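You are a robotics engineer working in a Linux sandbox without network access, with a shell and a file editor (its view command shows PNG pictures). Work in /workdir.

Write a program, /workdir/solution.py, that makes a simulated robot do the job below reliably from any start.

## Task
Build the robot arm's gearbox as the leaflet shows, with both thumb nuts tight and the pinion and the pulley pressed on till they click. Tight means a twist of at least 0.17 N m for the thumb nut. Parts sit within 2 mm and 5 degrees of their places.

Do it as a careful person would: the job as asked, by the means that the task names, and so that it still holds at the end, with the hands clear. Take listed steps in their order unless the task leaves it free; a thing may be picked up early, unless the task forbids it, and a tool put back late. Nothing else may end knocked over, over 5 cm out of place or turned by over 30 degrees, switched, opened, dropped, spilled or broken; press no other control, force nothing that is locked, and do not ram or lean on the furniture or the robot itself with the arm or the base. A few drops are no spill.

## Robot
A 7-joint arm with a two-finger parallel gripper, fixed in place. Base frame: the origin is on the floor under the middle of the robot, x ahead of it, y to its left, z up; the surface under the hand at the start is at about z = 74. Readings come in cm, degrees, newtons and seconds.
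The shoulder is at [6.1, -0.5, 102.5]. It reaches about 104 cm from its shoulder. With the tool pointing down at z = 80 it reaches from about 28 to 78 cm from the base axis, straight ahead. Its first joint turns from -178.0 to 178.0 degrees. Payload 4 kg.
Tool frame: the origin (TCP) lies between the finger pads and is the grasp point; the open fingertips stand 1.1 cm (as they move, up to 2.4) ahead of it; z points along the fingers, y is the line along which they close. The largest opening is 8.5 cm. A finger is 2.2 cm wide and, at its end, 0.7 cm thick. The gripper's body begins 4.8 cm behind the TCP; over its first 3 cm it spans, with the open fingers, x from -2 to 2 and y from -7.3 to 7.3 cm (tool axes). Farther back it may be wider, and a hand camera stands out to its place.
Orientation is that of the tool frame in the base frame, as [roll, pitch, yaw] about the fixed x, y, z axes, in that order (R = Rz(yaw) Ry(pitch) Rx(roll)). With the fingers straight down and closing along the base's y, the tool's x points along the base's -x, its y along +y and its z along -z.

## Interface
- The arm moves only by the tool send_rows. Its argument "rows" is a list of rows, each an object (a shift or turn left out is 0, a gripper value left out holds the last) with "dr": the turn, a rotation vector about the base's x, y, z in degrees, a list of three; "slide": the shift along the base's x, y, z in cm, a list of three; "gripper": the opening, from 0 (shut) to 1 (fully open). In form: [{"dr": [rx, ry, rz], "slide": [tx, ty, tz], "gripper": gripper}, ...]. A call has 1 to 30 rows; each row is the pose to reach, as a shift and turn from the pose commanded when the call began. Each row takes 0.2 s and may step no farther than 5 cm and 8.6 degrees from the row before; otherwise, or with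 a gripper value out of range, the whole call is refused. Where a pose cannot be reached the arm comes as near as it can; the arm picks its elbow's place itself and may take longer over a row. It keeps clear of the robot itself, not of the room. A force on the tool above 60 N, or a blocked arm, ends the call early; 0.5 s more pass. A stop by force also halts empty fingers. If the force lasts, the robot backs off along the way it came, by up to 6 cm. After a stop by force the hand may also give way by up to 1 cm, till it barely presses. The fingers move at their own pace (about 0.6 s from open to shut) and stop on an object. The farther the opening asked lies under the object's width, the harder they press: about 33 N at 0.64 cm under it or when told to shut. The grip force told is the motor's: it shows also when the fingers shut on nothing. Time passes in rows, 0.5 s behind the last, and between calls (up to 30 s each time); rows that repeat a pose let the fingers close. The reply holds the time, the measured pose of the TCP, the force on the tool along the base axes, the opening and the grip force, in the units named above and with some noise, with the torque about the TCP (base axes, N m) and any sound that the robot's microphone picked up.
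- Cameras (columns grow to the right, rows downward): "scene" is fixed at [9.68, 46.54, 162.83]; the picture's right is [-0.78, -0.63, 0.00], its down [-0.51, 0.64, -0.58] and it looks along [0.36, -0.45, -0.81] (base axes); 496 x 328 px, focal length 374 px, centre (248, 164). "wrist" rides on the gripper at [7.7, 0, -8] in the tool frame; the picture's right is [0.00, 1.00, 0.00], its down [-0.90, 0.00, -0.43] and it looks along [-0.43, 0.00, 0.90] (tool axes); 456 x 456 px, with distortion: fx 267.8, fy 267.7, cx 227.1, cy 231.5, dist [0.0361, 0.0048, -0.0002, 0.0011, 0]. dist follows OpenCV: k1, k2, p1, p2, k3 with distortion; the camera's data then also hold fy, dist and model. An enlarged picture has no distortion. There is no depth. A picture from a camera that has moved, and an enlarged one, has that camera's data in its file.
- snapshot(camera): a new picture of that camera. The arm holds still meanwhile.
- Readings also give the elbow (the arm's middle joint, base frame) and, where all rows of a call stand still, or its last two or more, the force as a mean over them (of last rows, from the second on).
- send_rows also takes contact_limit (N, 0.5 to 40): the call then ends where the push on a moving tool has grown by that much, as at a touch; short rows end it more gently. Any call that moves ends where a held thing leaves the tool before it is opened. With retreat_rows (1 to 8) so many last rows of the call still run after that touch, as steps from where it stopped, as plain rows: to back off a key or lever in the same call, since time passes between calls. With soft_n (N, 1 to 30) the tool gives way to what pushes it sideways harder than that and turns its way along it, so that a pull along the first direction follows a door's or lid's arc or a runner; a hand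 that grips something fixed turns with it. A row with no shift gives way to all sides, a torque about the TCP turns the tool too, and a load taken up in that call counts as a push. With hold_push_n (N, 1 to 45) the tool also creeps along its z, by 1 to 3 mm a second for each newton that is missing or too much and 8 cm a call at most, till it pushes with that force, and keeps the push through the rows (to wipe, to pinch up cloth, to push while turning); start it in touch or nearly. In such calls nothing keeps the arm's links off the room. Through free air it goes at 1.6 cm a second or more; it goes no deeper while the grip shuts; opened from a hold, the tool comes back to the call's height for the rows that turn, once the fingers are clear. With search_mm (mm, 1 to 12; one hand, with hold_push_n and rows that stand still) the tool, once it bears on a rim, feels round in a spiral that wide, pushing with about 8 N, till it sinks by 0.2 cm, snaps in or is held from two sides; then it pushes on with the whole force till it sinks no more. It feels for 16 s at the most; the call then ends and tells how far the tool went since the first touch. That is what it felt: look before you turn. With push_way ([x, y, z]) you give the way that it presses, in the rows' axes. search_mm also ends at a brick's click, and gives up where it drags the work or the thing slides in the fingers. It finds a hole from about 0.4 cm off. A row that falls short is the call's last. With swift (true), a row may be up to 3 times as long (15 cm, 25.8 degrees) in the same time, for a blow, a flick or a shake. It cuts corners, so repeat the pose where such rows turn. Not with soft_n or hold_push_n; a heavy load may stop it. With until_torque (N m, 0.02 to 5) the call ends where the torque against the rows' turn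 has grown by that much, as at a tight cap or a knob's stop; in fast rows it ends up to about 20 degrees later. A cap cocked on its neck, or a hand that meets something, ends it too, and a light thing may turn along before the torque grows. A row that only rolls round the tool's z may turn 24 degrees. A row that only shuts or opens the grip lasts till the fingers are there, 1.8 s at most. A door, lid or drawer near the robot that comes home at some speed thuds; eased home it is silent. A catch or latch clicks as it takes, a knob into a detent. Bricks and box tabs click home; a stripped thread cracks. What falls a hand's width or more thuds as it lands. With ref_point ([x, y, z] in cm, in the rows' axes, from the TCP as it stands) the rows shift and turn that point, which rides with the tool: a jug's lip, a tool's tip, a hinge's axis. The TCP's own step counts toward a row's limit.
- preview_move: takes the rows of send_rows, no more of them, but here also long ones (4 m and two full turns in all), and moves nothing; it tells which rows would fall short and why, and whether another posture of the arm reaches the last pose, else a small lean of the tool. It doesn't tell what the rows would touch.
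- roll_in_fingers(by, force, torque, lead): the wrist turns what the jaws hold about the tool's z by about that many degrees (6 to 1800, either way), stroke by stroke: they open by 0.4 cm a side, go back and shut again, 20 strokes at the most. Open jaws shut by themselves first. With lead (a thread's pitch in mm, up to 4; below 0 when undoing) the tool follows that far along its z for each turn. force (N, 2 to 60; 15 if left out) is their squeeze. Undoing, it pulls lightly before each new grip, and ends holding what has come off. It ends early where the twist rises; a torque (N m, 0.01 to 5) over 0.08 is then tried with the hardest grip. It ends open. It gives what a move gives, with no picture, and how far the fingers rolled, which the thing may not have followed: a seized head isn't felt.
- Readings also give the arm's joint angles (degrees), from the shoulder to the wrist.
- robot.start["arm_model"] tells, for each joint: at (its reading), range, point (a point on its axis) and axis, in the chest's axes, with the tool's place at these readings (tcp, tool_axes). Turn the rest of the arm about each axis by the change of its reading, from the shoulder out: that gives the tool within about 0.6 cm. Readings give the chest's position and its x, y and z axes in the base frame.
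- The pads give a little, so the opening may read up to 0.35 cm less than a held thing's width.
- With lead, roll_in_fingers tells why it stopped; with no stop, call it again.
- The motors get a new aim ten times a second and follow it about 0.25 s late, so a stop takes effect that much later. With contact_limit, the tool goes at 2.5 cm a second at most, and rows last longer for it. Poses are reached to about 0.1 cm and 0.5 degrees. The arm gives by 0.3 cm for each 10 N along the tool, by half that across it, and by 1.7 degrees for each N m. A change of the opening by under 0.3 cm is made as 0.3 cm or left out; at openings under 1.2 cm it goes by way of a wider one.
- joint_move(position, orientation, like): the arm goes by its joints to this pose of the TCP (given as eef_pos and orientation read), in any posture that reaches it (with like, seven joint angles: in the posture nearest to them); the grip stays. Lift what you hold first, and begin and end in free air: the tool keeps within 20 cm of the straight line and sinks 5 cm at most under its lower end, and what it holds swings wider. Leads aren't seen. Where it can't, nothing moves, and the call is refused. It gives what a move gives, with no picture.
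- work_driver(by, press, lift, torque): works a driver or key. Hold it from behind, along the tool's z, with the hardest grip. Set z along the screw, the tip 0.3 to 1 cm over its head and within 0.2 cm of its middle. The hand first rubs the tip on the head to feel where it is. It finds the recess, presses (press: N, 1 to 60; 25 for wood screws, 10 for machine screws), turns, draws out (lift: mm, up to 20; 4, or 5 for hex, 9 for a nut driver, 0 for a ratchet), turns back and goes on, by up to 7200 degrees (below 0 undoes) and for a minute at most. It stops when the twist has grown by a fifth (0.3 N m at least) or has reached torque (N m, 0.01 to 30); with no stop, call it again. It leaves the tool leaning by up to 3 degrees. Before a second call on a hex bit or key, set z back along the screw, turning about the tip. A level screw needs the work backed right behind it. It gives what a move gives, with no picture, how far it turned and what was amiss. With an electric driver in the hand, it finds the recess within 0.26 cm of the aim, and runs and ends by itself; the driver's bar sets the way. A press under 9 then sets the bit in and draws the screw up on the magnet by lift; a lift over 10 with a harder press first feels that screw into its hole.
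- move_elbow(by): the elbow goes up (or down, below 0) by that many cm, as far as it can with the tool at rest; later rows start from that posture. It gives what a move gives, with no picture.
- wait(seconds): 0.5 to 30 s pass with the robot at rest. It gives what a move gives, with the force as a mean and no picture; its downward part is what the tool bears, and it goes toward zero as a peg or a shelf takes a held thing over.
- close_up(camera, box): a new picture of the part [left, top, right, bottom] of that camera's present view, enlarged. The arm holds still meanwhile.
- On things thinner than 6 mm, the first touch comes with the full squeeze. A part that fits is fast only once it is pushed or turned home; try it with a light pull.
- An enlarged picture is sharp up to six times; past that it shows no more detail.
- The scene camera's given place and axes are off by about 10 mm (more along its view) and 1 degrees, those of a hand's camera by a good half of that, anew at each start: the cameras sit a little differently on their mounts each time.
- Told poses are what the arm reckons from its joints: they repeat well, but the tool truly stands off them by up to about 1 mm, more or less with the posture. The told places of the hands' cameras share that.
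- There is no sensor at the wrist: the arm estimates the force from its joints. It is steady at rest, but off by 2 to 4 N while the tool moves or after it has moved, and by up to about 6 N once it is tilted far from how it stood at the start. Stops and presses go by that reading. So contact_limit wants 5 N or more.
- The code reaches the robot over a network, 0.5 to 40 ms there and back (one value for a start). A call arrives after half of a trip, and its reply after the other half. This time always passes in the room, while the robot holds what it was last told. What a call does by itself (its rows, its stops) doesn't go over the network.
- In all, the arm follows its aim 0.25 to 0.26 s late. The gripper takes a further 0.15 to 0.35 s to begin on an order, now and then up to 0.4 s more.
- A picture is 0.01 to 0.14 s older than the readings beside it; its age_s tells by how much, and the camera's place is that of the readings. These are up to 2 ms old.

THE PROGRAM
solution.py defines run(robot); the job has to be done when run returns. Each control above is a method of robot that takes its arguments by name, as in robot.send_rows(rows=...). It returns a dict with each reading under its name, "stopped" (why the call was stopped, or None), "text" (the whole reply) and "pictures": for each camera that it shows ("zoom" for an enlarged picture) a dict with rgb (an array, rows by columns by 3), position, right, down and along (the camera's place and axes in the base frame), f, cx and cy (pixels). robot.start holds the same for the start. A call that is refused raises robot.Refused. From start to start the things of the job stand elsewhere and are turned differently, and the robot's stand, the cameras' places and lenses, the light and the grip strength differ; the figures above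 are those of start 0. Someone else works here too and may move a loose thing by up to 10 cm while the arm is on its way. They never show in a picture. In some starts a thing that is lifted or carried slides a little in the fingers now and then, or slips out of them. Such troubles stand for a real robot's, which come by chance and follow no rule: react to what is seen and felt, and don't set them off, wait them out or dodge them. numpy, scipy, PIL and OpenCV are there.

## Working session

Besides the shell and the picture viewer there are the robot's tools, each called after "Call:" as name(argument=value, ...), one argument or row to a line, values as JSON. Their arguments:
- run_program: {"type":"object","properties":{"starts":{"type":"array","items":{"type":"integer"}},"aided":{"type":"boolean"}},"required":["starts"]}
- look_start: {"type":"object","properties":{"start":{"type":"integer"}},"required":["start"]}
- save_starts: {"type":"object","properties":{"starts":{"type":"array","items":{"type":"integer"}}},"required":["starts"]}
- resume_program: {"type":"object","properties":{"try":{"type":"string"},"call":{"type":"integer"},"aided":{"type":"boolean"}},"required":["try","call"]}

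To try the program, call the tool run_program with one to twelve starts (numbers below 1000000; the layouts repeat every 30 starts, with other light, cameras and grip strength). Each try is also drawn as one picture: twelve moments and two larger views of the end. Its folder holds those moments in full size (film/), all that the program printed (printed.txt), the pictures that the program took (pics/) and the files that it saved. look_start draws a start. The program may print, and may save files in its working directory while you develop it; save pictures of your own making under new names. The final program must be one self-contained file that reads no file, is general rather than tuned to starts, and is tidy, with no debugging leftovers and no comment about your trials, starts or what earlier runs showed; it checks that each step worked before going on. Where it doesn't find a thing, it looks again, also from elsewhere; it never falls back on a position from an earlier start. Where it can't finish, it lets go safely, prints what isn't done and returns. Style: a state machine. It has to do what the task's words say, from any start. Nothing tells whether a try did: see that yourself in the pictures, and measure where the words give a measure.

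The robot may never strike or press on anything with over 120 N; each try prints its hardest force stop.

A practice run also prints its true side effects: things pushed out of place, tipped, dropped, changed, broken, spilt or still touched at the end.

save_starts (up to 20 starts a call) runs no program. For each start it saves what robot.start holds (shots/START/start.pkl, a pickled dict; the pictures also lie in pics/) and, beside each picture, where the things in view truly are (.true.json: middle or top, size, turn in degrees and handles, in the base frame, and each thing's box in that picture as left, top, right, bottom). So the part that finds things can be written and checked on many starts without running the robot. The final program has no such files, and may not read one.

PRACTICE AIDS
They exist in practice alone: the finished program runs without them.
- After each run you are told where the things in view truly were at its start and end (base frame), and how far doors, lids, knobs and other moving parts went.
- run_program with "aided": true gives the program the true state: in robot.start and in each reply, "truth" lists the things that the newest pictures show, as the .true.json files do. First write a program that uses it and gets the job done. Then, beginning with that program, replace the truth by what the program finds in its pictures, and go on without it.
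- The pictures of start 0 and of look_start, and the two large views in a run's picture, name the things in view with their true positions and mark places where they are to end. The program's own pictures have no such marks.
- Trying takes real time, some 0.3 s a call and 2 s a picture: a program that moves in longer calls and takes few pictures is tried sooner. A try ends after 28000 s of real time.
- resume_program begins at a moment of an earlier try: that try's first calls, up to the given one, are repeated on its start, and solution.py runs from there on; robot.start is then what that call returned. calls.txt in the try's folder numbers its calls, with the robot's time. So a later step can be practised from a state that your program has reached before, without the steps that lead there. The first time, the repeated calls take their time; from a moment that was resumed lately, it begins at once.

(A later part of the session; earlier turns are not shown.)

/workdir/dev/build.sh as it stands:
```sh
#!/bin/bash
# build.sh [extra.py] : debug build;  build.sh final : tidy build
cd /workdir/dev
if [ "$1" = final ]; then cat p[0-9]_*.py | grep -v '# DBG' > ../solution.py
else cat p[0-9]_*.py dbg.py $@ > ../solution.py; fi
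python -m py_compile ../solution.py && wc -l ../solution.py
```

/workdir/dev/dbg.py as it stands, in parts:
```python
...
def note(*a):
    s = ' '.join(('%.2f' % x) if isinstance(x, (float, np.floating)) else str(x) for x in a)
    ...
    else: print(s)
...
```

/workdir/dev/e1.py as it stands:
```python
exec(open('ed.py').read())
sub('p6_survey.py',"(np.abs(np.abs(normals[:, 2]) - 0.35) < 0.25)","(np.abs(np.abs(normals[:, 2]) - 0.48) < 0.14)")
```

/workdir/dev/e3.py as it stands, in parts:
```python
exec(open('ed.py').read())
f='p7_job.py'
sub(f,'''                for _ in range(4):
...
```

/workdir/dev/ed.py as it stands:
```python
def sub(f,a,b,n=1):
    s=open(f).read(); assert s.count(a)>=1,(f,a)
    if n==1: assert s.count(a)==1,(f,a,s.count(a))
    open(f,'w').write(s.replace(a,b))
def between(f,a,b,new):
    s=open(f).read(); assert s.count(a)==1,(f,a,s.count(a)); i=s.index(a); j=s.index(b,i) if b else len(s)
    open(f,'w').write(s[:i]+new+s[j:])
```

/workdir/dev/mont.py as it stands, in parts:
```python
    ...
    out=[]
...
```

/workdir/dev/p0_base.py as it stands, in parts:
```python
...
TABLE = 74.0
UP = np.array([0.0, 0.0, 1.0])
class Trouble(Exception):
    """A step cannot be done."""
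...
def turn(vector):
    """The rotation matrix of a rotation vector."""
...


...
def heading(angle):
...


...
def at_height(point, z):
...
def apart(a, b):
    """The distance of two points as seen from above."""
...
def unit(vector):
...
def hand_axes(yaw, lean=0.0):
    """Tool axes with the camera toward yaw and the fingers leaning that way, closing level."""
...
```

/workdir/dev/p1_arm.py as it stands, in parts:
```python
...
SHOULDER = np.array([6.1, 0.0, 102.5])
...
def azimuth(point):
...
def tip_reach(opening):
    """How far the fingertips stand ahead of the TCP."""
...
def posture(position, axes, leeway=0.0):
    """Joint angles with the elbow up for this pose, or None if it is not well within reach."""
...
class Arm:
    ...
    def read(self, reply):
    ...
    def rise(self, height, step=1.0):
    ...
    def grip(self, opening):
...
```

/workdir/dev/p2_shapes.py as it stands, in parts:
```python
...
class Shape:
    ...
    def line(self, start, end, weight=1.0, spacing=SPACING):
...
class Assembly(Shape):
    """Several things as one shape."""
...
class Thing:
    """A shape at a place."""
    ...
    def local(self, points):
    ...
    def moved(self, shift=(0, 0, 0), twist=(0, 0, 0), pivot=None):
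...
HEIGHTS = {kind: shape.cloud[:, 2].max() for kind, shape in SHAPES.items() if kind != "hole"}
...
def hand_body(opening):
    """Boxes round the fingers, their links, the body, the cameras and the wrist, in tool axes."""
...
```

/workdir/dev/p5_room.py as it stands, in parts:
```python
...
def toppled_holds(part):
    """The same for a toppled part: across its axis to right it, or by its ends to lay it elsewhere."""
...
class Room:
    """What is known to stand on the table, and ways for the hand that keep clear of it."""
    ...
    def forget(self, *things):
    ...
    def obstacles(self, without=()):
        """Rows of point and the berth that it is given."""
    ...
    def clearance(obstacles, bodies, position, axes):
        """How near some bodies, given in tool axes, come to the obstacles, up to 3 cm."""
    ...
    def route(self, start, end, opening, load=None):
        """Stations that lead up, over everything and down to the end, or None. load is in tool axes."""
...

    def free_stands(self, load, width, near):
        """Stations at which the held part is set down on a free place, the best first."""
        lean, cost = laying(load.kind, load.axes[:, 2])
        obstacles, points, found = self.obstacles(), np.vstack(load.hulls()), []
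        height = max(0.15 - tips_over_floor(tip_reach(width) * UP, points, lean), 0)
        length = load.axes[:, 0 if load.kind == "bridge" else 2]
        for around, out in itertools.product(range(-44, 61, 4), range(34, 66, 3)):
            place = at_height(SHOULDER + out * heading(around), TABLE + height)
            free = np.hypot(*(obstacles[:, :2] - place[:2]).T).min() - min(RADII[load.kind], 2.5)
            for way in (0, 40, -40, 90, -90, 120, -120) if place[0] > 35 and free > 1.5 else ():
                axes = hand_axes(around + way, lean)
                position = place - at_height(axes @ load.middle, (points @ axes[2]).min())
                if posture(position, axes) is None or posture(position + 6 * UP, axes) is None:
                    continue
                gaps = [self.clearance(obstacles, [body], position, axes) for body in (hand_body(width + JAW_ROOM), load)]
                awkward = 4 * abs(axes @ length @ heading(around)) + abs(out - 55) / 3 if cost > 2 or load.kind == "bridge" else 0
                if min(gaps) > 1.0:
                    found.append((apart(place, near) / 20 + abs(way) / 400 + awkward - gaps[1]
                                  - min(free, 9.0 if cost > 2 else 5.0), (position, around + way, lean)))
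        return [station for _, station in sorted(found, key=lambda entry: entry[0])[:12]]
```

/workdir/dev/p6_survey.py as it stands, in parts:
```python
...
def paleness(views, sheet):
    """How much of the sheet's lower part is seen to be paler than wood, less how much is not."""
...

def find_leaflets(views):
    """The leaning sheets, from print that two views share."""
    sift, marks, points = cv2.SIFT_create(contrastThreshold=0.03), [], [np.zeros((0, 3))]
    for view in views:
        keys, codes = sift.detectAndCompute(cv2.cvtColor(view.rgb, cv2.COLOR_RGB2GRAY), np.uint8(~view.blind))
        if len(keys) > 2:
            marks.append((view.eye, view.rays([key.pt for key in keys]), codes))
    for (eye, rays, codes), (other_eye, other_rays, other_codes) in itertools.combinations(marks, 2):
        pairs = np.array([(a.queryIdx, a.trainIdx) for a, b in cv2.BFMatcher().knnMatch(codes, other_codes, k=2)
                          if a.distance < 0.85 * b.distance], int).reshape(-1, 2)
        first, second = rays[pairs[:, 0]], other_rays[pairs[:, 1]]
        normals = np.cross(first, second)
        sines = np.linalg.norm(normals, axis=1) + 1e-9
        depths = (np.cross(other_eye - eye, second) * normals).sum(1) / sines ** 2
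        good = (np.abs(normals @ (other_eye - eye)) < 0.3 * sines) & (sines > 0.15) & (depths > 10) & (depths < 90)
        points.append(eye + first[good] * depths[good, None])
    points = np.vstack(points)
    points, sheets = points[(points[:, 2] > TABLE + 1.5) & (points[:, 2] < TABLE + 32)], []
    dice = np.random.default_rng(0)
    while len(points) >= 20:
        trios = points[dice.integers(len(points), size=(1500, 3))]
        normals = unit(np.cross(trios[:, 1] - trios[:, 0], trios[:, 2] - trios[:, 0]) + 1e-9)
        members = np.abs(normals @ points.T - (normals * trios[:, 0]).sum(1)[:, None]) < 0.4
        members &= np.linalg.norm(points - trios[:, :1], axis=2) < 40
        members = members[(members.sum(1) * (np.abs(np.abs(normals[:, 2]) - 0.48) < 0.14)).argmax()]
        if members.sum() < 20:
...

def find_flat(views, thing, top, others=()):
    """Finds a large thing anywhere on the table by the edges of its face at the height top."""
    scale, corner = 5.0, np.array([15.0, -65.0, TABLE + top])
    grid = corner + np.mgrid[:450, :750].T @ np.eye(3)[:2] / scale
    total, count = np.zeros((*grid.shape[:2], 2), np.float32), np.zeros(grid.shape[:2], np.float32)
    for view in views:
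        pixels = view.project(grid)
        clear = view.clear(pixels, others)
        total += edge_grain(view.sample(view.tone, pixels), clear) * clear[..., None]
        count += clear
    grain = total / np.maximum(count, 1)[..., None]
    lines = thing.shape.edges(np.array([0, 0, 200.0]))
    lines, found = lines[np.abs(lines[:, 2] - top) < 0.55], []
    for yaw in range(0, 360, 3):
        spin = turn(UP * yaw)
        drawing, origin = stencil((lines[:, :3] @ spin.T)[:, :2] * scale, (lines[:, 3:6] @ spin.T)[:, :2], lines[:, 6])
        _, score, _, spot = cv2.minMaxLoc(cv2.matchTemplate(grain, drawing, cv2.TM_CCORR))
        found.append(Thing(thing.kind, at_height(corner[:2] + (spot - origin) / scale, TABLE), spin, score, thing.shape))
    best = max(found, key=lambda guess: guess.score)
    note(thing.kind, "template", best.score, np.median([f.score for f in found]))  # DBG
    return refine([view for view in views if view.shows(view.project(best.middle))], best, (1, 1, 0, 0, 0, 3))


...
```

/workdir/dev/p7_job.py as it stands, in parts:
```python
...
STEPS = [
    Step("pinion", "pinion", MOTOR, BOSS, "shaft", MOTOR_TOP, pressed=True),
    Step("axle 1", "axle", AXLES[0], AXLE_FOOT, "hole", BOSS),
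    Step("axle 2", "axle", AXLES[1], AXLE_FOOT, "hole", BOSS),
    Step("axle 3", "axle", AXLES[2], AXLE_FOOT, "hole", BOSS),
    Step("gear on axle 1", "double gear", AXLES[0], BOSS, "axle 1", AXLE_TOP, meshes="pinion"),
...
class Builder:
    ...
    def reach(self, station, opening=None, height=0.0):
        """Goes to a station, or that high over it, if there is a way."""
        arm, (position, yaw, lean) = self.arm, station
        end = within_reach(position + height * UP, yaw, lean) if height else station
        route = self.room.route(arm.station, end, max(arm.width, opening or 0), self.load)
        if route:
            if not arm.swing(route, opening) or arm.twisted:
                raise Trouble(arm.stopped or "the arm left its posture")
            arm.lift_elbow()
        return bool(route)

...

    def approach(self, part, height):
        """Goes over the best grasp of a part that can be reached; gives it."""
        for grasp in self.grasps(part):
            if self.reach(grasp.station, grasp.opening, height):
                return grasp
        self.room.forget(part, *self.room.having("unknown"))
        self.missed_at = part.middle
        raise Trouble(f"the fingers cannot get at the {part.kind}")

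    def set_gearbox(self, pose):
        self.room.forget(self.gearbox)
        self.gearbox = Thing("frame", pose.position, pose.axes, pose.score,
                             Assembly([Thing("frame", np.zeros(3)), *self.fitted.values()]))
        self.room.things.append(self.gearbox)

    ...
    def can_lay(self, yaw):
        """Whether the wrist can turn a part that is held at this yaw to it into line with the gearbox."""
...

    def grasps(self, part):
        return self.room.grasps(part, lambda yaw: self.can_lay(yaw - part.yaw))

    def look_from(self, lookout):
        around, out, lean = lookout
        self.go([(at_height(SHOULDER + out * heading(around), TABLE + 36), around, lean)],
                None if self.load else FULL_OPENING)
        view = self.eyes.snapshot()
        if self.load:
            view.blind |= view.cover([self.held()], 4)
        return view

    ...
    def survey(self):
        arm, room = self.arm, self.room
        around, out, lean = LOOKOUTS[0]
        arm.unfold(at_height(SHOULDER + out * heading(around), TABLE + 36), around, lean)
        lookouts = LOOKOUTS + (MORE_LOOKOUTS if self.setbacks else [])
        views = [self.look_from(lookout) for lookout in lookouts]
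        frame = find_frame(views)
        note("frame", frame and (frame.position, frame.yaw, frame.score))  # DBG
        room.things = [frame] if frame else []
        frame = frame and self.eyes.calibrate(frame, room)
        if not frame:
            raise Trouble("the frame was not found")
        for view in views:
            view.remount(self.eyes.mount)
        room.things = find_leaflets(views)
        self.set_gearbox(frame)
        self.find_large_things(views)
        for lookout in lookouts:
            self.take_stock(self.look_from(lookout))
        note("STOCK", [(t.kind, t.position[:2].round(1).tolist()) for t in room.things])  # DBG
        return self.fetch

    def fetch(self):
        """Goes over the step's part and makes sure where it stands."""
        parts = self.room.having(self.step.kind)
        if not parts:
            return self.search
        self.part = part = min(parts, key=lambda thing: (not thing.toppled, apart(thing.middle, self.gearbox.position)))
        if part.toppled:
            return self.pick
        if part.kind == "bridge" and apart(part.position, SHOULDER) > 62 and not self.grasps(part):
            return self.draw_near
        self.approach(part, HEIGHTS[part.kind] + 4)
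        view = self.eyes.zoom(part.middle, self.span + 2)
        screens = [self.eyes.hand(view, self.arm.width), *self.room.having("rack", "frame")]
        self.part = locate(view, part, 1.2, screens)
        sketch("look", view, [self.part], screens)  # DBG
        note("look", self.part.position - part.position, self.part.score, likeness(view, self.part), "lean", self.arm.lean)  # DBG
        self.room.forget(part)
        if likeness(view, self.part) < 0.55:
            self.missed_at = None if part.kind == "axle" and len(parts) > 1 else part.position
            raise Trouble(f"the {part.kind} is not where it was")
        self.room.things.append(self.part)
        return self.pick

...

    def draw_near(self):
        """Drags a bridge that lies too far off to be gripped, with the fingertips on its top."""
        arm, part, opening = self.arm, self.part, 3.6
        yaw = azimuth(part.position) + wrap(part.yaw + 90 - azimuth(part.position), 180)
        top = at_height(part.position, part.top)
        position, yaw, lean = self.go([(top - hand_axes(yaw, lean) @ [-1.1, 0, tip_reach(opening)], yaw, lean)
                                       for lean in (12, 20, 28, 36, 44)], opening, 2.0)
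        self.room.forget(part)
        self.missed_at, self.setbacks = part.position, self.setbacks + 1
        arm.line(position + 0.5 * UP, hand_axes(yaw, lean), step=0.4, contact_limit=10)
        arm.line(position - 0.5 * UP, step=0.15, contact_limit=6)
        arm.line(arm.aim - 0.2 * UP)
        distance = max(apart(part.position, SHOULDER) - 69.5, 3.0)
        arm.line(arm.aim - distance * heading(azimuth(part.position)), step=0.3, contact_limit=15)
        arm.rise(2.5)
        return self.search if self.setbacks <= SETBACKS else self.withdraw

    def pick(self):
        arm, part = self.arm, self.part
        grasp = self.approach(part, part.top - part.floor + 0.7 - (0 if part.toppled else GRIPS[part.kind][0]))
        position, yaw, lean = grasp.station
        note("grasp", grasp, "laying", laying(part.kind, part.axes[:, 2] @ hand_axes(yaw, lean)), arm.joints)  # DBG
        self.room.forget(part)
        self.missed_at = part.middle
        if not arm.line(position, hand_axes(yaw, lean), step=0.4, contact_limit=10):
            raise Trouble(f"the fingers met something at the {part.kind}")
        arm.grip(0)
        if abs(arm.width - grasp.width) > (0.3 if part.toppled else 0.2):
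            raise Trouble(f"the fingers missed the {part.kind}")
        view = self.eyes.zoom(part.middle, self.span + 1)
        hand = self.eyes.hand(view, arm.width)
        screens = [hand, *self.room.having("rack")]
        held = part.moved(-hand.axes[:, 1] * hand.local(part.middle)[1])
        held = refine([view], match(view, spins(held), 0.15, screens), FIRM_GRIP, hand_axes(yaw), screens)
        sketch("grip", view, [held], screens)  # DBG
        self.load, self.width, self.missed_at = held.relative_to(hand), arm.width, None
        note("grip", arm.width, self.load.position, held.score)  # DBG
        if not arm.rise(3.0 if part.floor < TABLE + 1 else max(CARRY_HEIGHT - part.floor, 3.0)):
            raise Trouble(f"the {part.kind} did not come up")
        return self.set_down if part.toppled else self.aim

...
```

```bash
cd /workdir/runs && f(){ grep -v -e ELBOW -e '^\[[0-9]*\]       ' $1/log.txt | sed 's/np.float64//g' | cut -c1-${2:-230}; }; f 025_start2 700 | grep -e STOCK; f 025_start2 | sed -n '/TROUBLE/,$p' | grep -v identify | head -n 16; f 025_start13 | grep -B8 -A14 TROUBLE; ls 025_start2 | grep exam | head -3
```

```text
[65] STOCK [('leaflet', [77.3, 19.6]), ('frame', [43.4, 35.0]), ('bridge', [65.3, 36.0]), ('rack', [49.3, 11.3]), ('axle', [50.2, 7.0]), ('axle', [49.3, 11.3]), ('axle', [48.5, 15.6]), ('thumb nut', [63.3, 4.9]), ('thumb nut', [58.8, 5.9]), ('pillar', [63.4, 20.8]), ('pillar', [59.6, 27.6]), ('output gear', [45.9, 24.1]), ('short spacer', [37.0, 25.0]), ('long spacer', [30.7, 11.4]), ('bearing', [41.2, 49.7]), ('unknown', [51.8, 77.0]), ('pinion', [55.8, 63.4]), ('double gear', [73.1, 38.5]), ('double gear', [51.9, 54.4]), ('pulley', [59.0, 36.8]), ('short spacer', [72.4, 10.5]), ('unknown', [75.0, -33.0])]
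[130] TROUBLE stopped in row 9: the held thing left the tool; the commanded pose is now the measured one stopped in row 9: the held thing left the tool; the commanded pose is now the measured one T [([45.6, 34.7, 81.9], 0, [-2.2, 
[130] -- recover axle 2
[131] -- search axle 2
[133] bridge template 0.73 0.33
[133] bridge [65.35 35.97 74.  ] -89.18 0.65
[133] rack template 0.67 0.20
[133] rack [49.46 11.23 74.  ] -78.81 0.63
[142] fallen axle [48.39 28.57 75.  ] [(0, (-0.0), 0.24), (90, (-0.0), 0.85), (91, (-0.4), 0.71)]
[142] exam [48.49 28.6  74.39] 89.59 0.85 T [([45.6, 34.7, 81.9], 0, [-2.2, 0.0, 7.9]), ([48.5, 28.6, 74.4], 90, [-5.9, 5.7, 0.4]), ([50.3, 6.7, 77.3], 0)]
[142] -- fetch axle 2
[142] -- pick axle 2
[142] TROUBLE the fingers cannot get at the axle None T [([45.6, 34.7, 81.9], 0, [-2.2, 0.0, 7.9]), ([48.5, 28.6, 74.4], 90, [-5.9, 5.7, 0.4]), ([50.3, 6.7, 77.3], 0)]
[142] -- recover axle 2
[142] -- search axle 2
[144] bridge template 0.77 0.33
[144] bridge [65.36 35.95 74.  ] -89.15 0.66
[201] -- check spacer on axle 3
[203] box [-0.   -0.02  0.  ] -0.07 0.63
[203] fits [((-0.0), (0.84)), ((0.0), (0.84))]
[203] check -0.00 0.22 0.83 1.13 T [([51.2, -3.1, 81.5], 0, [4.6, -0.0, 7.5])]
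[203] -- fetch gear on axle 2
[205] look [-0.09  0.03 -0.01] 0.40 1.01 lean -0.10
[205] -- pick gear on axle 2
[206] grasp Grasp(cost=(-1.4704386027587153), station=(array([71.91, 20.52, 77.65]), (368.45294346936043), 0), width=2.27, opening=3.67) laying ((0.0), (0.0)) [17.2 67.1  0.2 38.5 -0.2 74.6 -8.6]
[208] TROUBLE the fingers missed the double gear None T [([72.0, 13.3, 75.1], 0), ([51.6, 3.7, 81.4], 0, [-2.2, -0.0, 7.4])]
[208] -- recover gear on axle 2
[210] -- search gear on axle 2
[213] identify [72.05 13.38 75.  ] [('double gear', 1.12), ('thumb nut', -0.51)]
[220] fallen double gear [71.97 13.26 75.15] [(0, (0.0), 1.21), (90, (-0.0), 0.26), (137, (-0.0), 0.31), (180, (0.0), 0.64), (4, (-0.0), 0.68)]
[220] exam [71.98 13.25 75.19] 0.23 1.21 T [([72.0, 13.3, 75.1], 0), ([51.6, 3.7, 81.4], 0, [-2.2, -0.0, 7.4])]
[220] -- fetch gear on axle 2
[222] look [-0.04  0.   -0.02] 0.39 0.98 lean 0.10
[222] -- pick gear on axle 2
[223] grasp Grasp(cost=(-1.4986863812337605), station=(array([71.94, 13.26, 77.67]), (371.7753533412013), 0), width=2.27, opening=3.67) laying ((0.0), (0.002472641014007668)) [11.1 63.6 -0.3 46.6  0.1 69.7  0.6]
[226] grip 2.28 [0.06 0.04 3.74] 0.40
[227] -- aim gear on axle 2
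[229] load [0.06 0.04 3.74] 0.40 firm [-0.01  0.   -0.  ] 0.41 sunk [-0.01  0.   -0.  ] 0.41
[230] box [ 0.04 -0.01 -0.  ] 0.02 0.48
[230] peg [-0. -0. -0.] 0.77
s142_exam.jpg
s151_exam.jpg
s160_exam.jpg
```

```bash
cd /workdir/dev && cat > t8.py <<'EOF'
exec(open('/workdir/dev/tl.py').read())
def leaflet(x,y,yaw,tilt=30):
    across=heading(yaw); back=heading(yaw+90)
    slope=math.cos(math.radians(tilt))*UP+math.sin(math.radians(tilt))*back
    normal=np.cross(across,slope)
    return Thing("leaflet",[x,y,TABLE],np.column_stack([across,-normal,slope]))
def box(x,y,yaw,n):
    return Thing("frame",[x,y,TABLE],turn(UP*yaw),0,Assembly([Thing("frame",np.zeros(3))]+[Thing(s.kind,[s.x,0,s.seat]) for s in STEPS[:n]]))
def lying(kind,x,y,yaw,tilt=90):
    t=Thing(kind,np.zeros(3),turn(UP*yaw)@turn([0,tilt,0])); t=t.moved([x,y,0]-t.middle); return t.moved(UP*(TABLE-t.floor))
def S(kind,x,y,yaw=0): return Thing(kind,[x,y,TABLE],turn(UP*yaw))
if __name__=='__main__':
    room=Room()
    part=lying("axle",48.5,28.6,106)
    room.things=[leaflet(77.3,19.6,-90),box(43.4,35,172,2),part,S('bridge',65.3,36,-89),S('rack',49.3,11.3,-79),S('pillar',63.4,20.8),S('pillar',59.6,27.6),S('output gear',45.9,24.1),S('short spacer',37,25),S('pulley',59,36.8)]
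    for cost,tips,yaw,lean,width in toppled_holds(part):
        axes=hand_axes(yaw,lean); position=tips-axes[:,2]*tip_reach(width)
        print(round(cost,2),part.local(tips),round(yaw),lean,width,posture(position,axes) is not None,[round(min(room.clearance(room.obstacles([t for t in room.things if t is not o]),[hand_body(width+0.6)],position+r*UP,axes) for r in (0,1.5,3)),2) for o in (room.things[1],room.things[7])])
EOF
timeout 200 python3 t8.py
```

```text
0.45 [-0.42   0.     3.091] 106 -37 0.8 True [np.float64(0.0), np.float64(1.3)]
2.24 [-0.303  0.     3.075] 106 -30 0.8 True [np.float64(0.0), np.float64(1.17)]
2.08 [-0.167  0.     3.021] 106 -22 0.8 True [np.float64(0.0), np.float64(0.99)]
1.89 [-0.035  0.     2.961] 106 -15 0.8 True [np.float64(0.0), np.float64(0.8)]
1.61 [0.092 0.    2.837] 106 -8 0.8 True [np.float64(0.0), np.float64(0.6)]
1.5 [0.25 0.   2.9 ] 106 0 0.8 True [np.float64(0.0), np.float64(0.59)]
1.61 [ 0.092 -0.     2.963] 106 8 0.8 True [np.float64(0.0), np.float64(0.55)]
1.92 [-0.055  0.     2.728] 106 16 0.8 True [np.float64(0.4), np.float64(0.31)]
2.12 [-0.198 -0.     2.976] 106 24 0.8 True [np.float64(0.63), np.float64(0.26)]
2.27 [-0.334  0.     2.868] 106 32 0.8 True [np.float64(0.91), np.float64(0.0)]
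2.39 [-0.461  0.     2.905] 106 40 0.8 True [np.float64(1.04), np.float64(0.0)]
2.49 [-0.563  0.     2.81 ] 106 47 0.8 True [np.float64(1.21), np.float64(0.0)]
0.46 [-0.63   0.     2.811] 106 53 0.8 True [np.float64(1.27), np.float64(0.0)]
0.45 [-0.42  -0.     2.709] 286 -37 0.8 True [np.float64(1.1), np.float64(0.0)]
2.24 [-0.303  0.     2.725] 286 -30 0.8 True [np.float64(0.93), np.float64(0.0)]
2.08 [-0.167 -0.     2.779] 286 -22 0.8 True [np.float64(0.64), np.float64(0.26)]
1.89 [-0.035 -0.     2.839] 286 -15 0.8 True [np.float64(0.3), np.float64(0.38)]
1.61 [ 0.092 -0.     2.963] 286 -8 0.8 True [np.float64(0.0), np.float64(0.55)]
1.5 [0.25 0.   2.9 ] 286 0 0.8 True [np.float64(0.0), np.float64(0.59)]
1.61 [0.092 0.    2.837] 286 8 0.8 True [np.float64(0.0), np.float64(0.6)]
1.92 [-0.055 -0.     3.072] 286 16 0.8 True [np.float64(0.0), np.float64(0.92)]
2.12 [-0.198  0.     2.824] 286 24 0.8 True [np.float64(0.0), np.float64(0.87)]
2.27 [-0.334  0.     2.932] 286 32 0.8 True [np.float64(0.0), np.float64(1.07)]
2.39 [-0.461  0.     2.895] 286 40 0.8 True [np.float64(0.0), np.float64(1.21)]
2.49 [-0.563  0.     2.99 ] 286 47 0.8 True [np.float64(0.0), np.float64(1.44)]
0.46 [-0.63  -0.     2.989] 286 53 0.8 True [np.float64(0.0), np.float64(1.55)]
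1.75 [-0.411 -0.629  2.9  ] 196 -37 5.8 False [np.float64(0.0), np.float64(0.0)]
1.7 [-0.307 -0.631  2.9  ] 196 -30 5.8 False [np.float64(0.0), np.float64(0.21)]
1.65 [-0.17  -0.686  2.9  ] 196 -22 5.8 True [np.float64(0.0), np.float64(0.47)]
1.6 [-0.046 -0.557  2.9  ] 196 -15 5.8 True [np.float64(0.0), np.float64(0.44)]
1.55 [ 0.093 -0.417  2.9  ] 196 -8 5.8 True [np.float64(0.0), np.float64(0.39)]
1.5 [ 0.25 -0.    2.9 ] 196 0 5.8 False [np.float64(0.0), np.float64(0.09)]
1.55 [0.093 0.417 2.9  ] 196 8 5.8 False [np.float64(0.0), np.float64(0.0)]
1.61 [-0.055  0.556  2.9  ] 196 16 5.8 False [np.float64(0.0), np.float64(0.0)]
1.66 [-0.198  0.568  2.9  ] 196 24 5.8 False [np.float64(0.0), np.float64(0.03)]
1.71 [-0.355  0.663  2.9  ] 196 32 5.8 False [np.float64(0.0), np.float64(0.22)]
1.77 [-0.482  0.575  2.9  ] 196 40 5.8 False [np.float64(0.0), np.float64(0.45)]
1.81 [-0.556  0.724  2.9  ] 196 47 5.8 False [np.float64(0.0), np.float64(0.46)]
1.85 [-0.628  0.661  2.9  ] 196 53 5.8 False [np.float64(0.0), np.float64(0.58)]
1.75 [-0.411  0.629  2.9  ] 16 -37 5.8 True [np.float64(0.0), np.float64(0.33)]
1.7 [-0.307  0.631  2.9  ] 16 -30 5.8 True [np.float64(0.0), np.float64(0.17)]
1.65 [-0.17   0.686  2.9  ] 16 -22 5.8 True [np.float64(0.0), np.float64(0.0)]
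1.6 [-0.046  0.557  2.9  ] 16 -15 5.8 True [np.float64(0.0), np.float64(0.0)]
1.55 [0.093 0.417 2.9  ] 16 -8 5.8 True [np.float64(0.0), np.float64(0.0)]
1.5 [ 0.25 -0.    2.9 ] 16 0 5.8 True [np.float64(0.0), np.float64(0.09)]
1.55 [ 0.093 -0.417  2.9  ] 16 8 5.8 True [np.float64(0.0), np.float64(0.39)]
1.61 [-0.055 -0.556  2.9  ] 16 16 5.8 True [np.float64(0.0), np.float64(0.42)]
1.66 [-0.198 -0.568  2.9  ] 16 24 5.8 False [np.float64(0.0), np.float64(0.34)]
1.71 [-0.355 -0.663  2.9  ] 16 32 5.8 False [np.float64(0.0), np.float64(0.09)]
1.77 [-0.482 -0.575  2.9  ] 16 40 5.8 False [np.float64(0.0), np.float64(0.0)]
1.81 [-0.556 -0.724  2.9  ] 16 47 5.8 False [np.float64(0.0), np.float64(0.0)]
1.85 [-0.628 -0.661  2.9  ] 16 53 5.8 False [np.float64(0.0), np.float64(0.0)]
```

View /workdir/runs/025_start2/s142_exam.jpg

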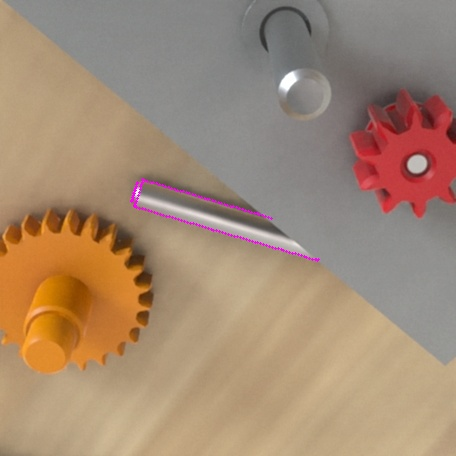

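```bash
cd /workdir/dev && cat > e4.py <<'EOF'
exec(open('ed.py').read())
f='p7_job.py'
between(f,"    def draw_near(self):","    def pick(self):",'''    def shove(self):
        """Drags a part that the fingers cannot get round to a freer place, with their tips on its top."""
        arm, part = self.arm, self.part
        self.room.forget(part)
        self.missed_at = part.middle
        for (position, yaw, lean), shift in self.room.shoves(part):
            if self.reach((position, yaw, lean), 0, 2.0):
                note("shove", position, yaw, lean, shift)  # DBG
                if arm.line(position + 0.6 * UP, hand_axes(yaw, lean), step=0.4, contact_limit=10):
                    arm.line(position - 0.5 * UP, step=0.15, contact_limit=6)
                    arm.line(arm.aim - 0.2 * UP)
                    arm.line(arm.aim + shift, step=0.3, contact_limit=12)
                    self.missed_at = part.middle + shift
                arm.rise(2.5)
                break
        raise Trouble(f"the fingers could not get round the {part.kind}")

''')
between(f,"    def approach(self, part, height):","    def set_gearbox",'''    def approach(self, part, height):
        """Goes over the best grasp of a part that can be reached; gives it, or None."""
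        grasps = self.room.grasps(part, lambda yaw: self.can_lay(yaw - part.yaw))
        return next((grasp for grasp in grasps if self.reach(grasp.station, grasp.opening, height)), None)

''')
between(f,"    def grasps(self, part):","    def look_from","")
sub(f,'''        if part.kind == "bridge" and apart(part.position, SHOULDER) > 62 and not self.grasps(part):
            return self.draw_near
        self.approach(part, HEIGHTS[part.kind] + 4)
''','''        if not self.approach(part, HEIGHTS[part.kind] + 4):
            return self.shove
''')
sub(f,'''        position, yaw, lean = grasp.station
''','''        if not grasp:
            return self.shove
        position, yaw, lean = grasp.station
''')
sub(f,'''        route = self.room.route(arm.station, end, max(arm.width, opening or 0), self.load)
        if route:
''','''        route = self.room.route(arm.station, end, arm.width if opening is None else opening, self.load)
        if route:
            if opening is not None and opening < arm.width - 1:
                arm.grip(opening)
''')
sub(f,"room.things = find_leaflets(views)","room.things = find_leaflet(views)")
f='p5_room.py'
sub(f,"    def free_stands(self",'''    def shoves(self, part):
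        """Ways (station, shift) to drag a part by its top to where it can be gripped, the best first."""
        obstacles, top, found = self.obstacles([part]), at_height(part.middle, part.top), []
        for distance, way in itertools.product((2.5, 4.5, 7.0), range(0, 360, 30)):
            path = np.outer(np.linspace(0, distance, 6), heading(way))
            gaps = [self.clearance(obstacles, [part], shift, np.eye(3)) for shift in path]
            if gaps[1] < min(gaps[0], 0.3) or min(gaps[2:]) < 0.3:
                continue
            grasps = self.grasps(part.moved(path[-1]))
            rolling = np.linalg.norm(np.cross(part.axes[:, 2], heading(way))) * part.toppled
            for lean, aside in itertools.product((0, 12, 24, 36, 46, -12, -24), range(-120, 121, 30)) if grasps else ():
                axes = hand_axes(azimuth(top) + aside, lean)
                position = top - axes @ [-1.1 * np.sign(lean), 0, tip_reach(0)]
                places = position + np.vstack([path[::5], path[::5] + 2.5 * UP, path[2]])
                if all(posture(place, axes) is not None and self.clearance(obstacles, [hand_body(0)], place, axes) > 0.4
                       for place in places):
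                    found.append((grasps[0].cost + distance / 6 + rolling + abs(lean) / 100 - gaps[-1] / 6,
                                  (position, azimuth(top) + aside, lean), path[-1]))
                    break
        return [entry[1:] for entry in sorted(found, key=lambda entry: entry[0])]

    def free_stands(self''')
f='p6_survey.py'
sub(f,'''def find_leaflets(views):
    """The leaning sheets, from print that two views share."""''','''def find_leaflet(views):
    """The leaning sheet, from print that two views share, as a list that may be empty."""''')
between(f,"    points, sheets = points[(points","def find_flat",'''    points = points[(points[:, 2] > TABLE + 1.5) & (points[:, 2] < TABLE + 32)]
    if len(points) < 15:
        return []
    trios = points[np.random.default_rng(0).integers(len(points), size=(3000, 3))]
    normals = unit(np.cross(trios[:, 1] - trios[:, 0], trios[:, 2] - trios[:, 0]) + 1e-9)
    members = np.abs(normals @ points.T - (normals * trios[:, 0]).sum(1)[:, None]) < 0.4
    members &= np.linalg.norm(points - trios[:, :1], axis=2) < 40
    members = members[(members.sum(1) * (np.abs(np.abs(normals[:, 2]) - 0.48) < 0.14)).argmax()]
    if members.sum() < 15:
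        return []
    middle = points[members].mean(0)
    normal = np.linalg.svd(points[members] - middle, full_matrices=False)[2][2]
    normal *= np.sign(normal[2])
    across = unit(np.cross(UP, normal))
    slope = np.cross(normal, across)
    sheet = Thing("leaflet", middle + slope * (TABLE - middle[2]) / slope[2], np.column_stack([across, -normal, slope]))
    sheet = max((sheet.moved(across * shift) for shift in np.arange(-18, 18, 0.5)),
                key=lambda guess: paleness(views, guess))
    note("leaflet", members.sum(), sheet.position, sheet.yaw, sheet.tilt, paleness(views, sheet))  # DBG
    return [sheet] if paleness(views, sheet) > 0 else []


''')
EOF
python3 e4.py && grep -n "grasps(" p*.py && cat > t9.py <<'EOF'
__name__='x'
exec(open('/workdir/dev/t8.py').read())
def test(things,part):
    room=Room(); room.things=things; t=time.time()
    print('grasps',len(room.grasps(part)),end=' '); s=room.shoves(part)
    print(len(s),round(time.time()-t,1),[(round(a[1]),a[2],b[:2].round(1).tolist()) for a,b in s[:4]])
test([leaflet(81.5,22.9,-89.5),box(57.5,23,-90,12),S('rack',66.1,3.5,80),S('bearing',64.9,51.2),S('thumb nut',52.6,6)],S('bridge',66.7,24.8,-96))
test([leaflet(82.78,9.1,-92.3),box(57.5,13,-90,12),S('thumb nut',70.5,.6),S('thumb nut',77,5.6)],S('bridge',77.1,25.5,93))
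test([leaflet(77.3,19.6,-90),box(43.4,35,172,2),S('bridge',65.3,36,-89),S('rack',49.3,11.3,-79),S('pillar',63.4,20.8),S('pillar',59.6,27.6),S('output gear',45.9,24.1),S('short spacer',37,25),S('pulley',59,36.8)],lying("axle",48.5,28.6,106))
test([leaflet(77.3,19.6,-90),box(52,10,-90,10)],S('short spacer',56,10))
test([leaflet(77.3,19.6,-90),box(52,10,-90,10)],S('pulley',57,10))
test([leaflet(77.3,19.6,-90),box(52,10,-90,10)],lying('double gear',57.5,10,20,137))
EOF
timeout 500 python3 t9.py
```

```text
p5_room.py:161:    def grasps(self, part, suits=lambda yaw: True):
p5_room.py:188:            grasps = self.grasps(part.moved(path[-1]))
p7_job.py:122:        grasps = self.room.grasps(part, lambda yaw: self.can_lay(yaw - part.yaw))
grasps 0 14 3.1 [(-98, 0, [2.5, 0.0]), (-98, 0, [2.2, 1.2]), (-98, 0, [2.2, -1.3]), (-98, 0, [3.9, 2.2])]
grasps 1 18 0.7 [(-10, 12, [-4.5, 0.0]), (-10, 12, [-3.9, -2.3]), (-10, 12, [-6.1, 3.5]), (-10, 12, [-7.0, 0.0])]
grasps 4 2 1.3 [(64, 24, [3.5, -6.1]), (64, 24, [2.3, -3.9])]
grasps 0 0 32.6 []
grasps 7 0 28.8 []
grasps 0 3 0.5 [(11, 0, [6.1, 3.5]), (11, 0, [7.0, 0.0]), (11, 0, [6.1, -3.5])]
```

```bash
cd /workdir/dev && cat > e5.py <<'EOF'
exec(open('ed.py').read())
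f='p5_room.py'
between(f,"    def shoves(self, part):","    def free_stands(self",'''    def shoves(self, part):
        """Ways (station, shift) to drag a part by its top to where it can be gripped, the best first."""
        obstacles, top, stations, found = self.obstacles([part]), at_height(part.middle, part.top), [], []

        def free(position, yaw, lean):
            return all(posture(place, hand_axes(yaw, lean)) is not None
                       and self.clearance(obstacles, [hand_body(0)], place, hand_axes(yaw, lean)) > 0.25
                       for place in (position, position + 2.5 * UP))

        for lean, edge in ((0, 0), (0, 1), (0, -1), (12, -1), (-12, 1), (24, -1), (-24, 1), (36, -1), (46, -1)):
            for yaw in azimuth(top) + np.array(sorted(range(-150, 151, 10), key=abs)):
                stations.append((top - hand_axes(yaw, lean) @ [1.1 * edge, 0, tip_reach(0)], yaw, lean))
        stations = [station for station in stations if free(*station)]
        for distance, way in itertools.product((2.5, 4.5, 7.0), range(0, 360, 30)):
            path = np.outer(np.linspace(0, distance, 6), heading(way))
            gaps = [self.clearance(obstacles, [part], shift, np.eye(3)) for shift in path]
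            if gaps[1] < min(gaps[0], 0.3) or min(gaps[2:]) < 0.3:
                continue
            station = next(((position, yaw, lean) for position, yaw, lean in stations
                            if all(free(position + shift, yaw, lean) for shift in path[::-2])), None)
            grasps = station and self.grasps(part.moved(path[-1]))
            if grasps:
                rolling = np.linalg.norm(np.cross(part.axes[:, 2], heading(way))) * part.toppled
                found.append((grasps[0].cost + distance / 6 + rolling - gaps[-1] / 6, station, path[-1]))
        return [entry[1:] for entry in sorted(found, key=lambda entry: entry[0])]

''')
EOF
python3 e5.py && timeout 500 python3 t9.py; ls ../runs/025_start2/pics | sed -n 1,30p | grep -c png
```

```text
grasps 0 14 3.8 [(22, 0, [2.5, 0.0]), (22, 0, [2.2, 1.2]), (22, 0, [2.2, -1.3]), (22, 0, [3.9, 2.2])]
grasps 1 18 0.9 [(20, 12, [-4.5, 0.0]), (20, 12, [-3.9, -2.3]), (20, 12, [-6.1, 3.5]), (20, 12, [-7.0, 0.0])]
grasps 4 2 1.8 [(-96, 0, [3.5, -6.1]), (-96, 0, [2.3, -3.9])]
grasps 0 0 5.3 []
grasps 7 9 29.1 [(11, 0, [4.5, 0.0]), (11, 0, [3.9, 2.2]), (11, 0, [3.9, -2.3]), (11, 0, [2.5, 0.0])]
grasps 0 3 1.2 [(11, 0, [6.1, 3.5]), (11, 0, [7.0, 0.0]), (11, 0, [6.1, -3.5])]
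15
```

```bash
cd /workdir/dev && ./build.sh
```

```text
2109 ../solution.py
```

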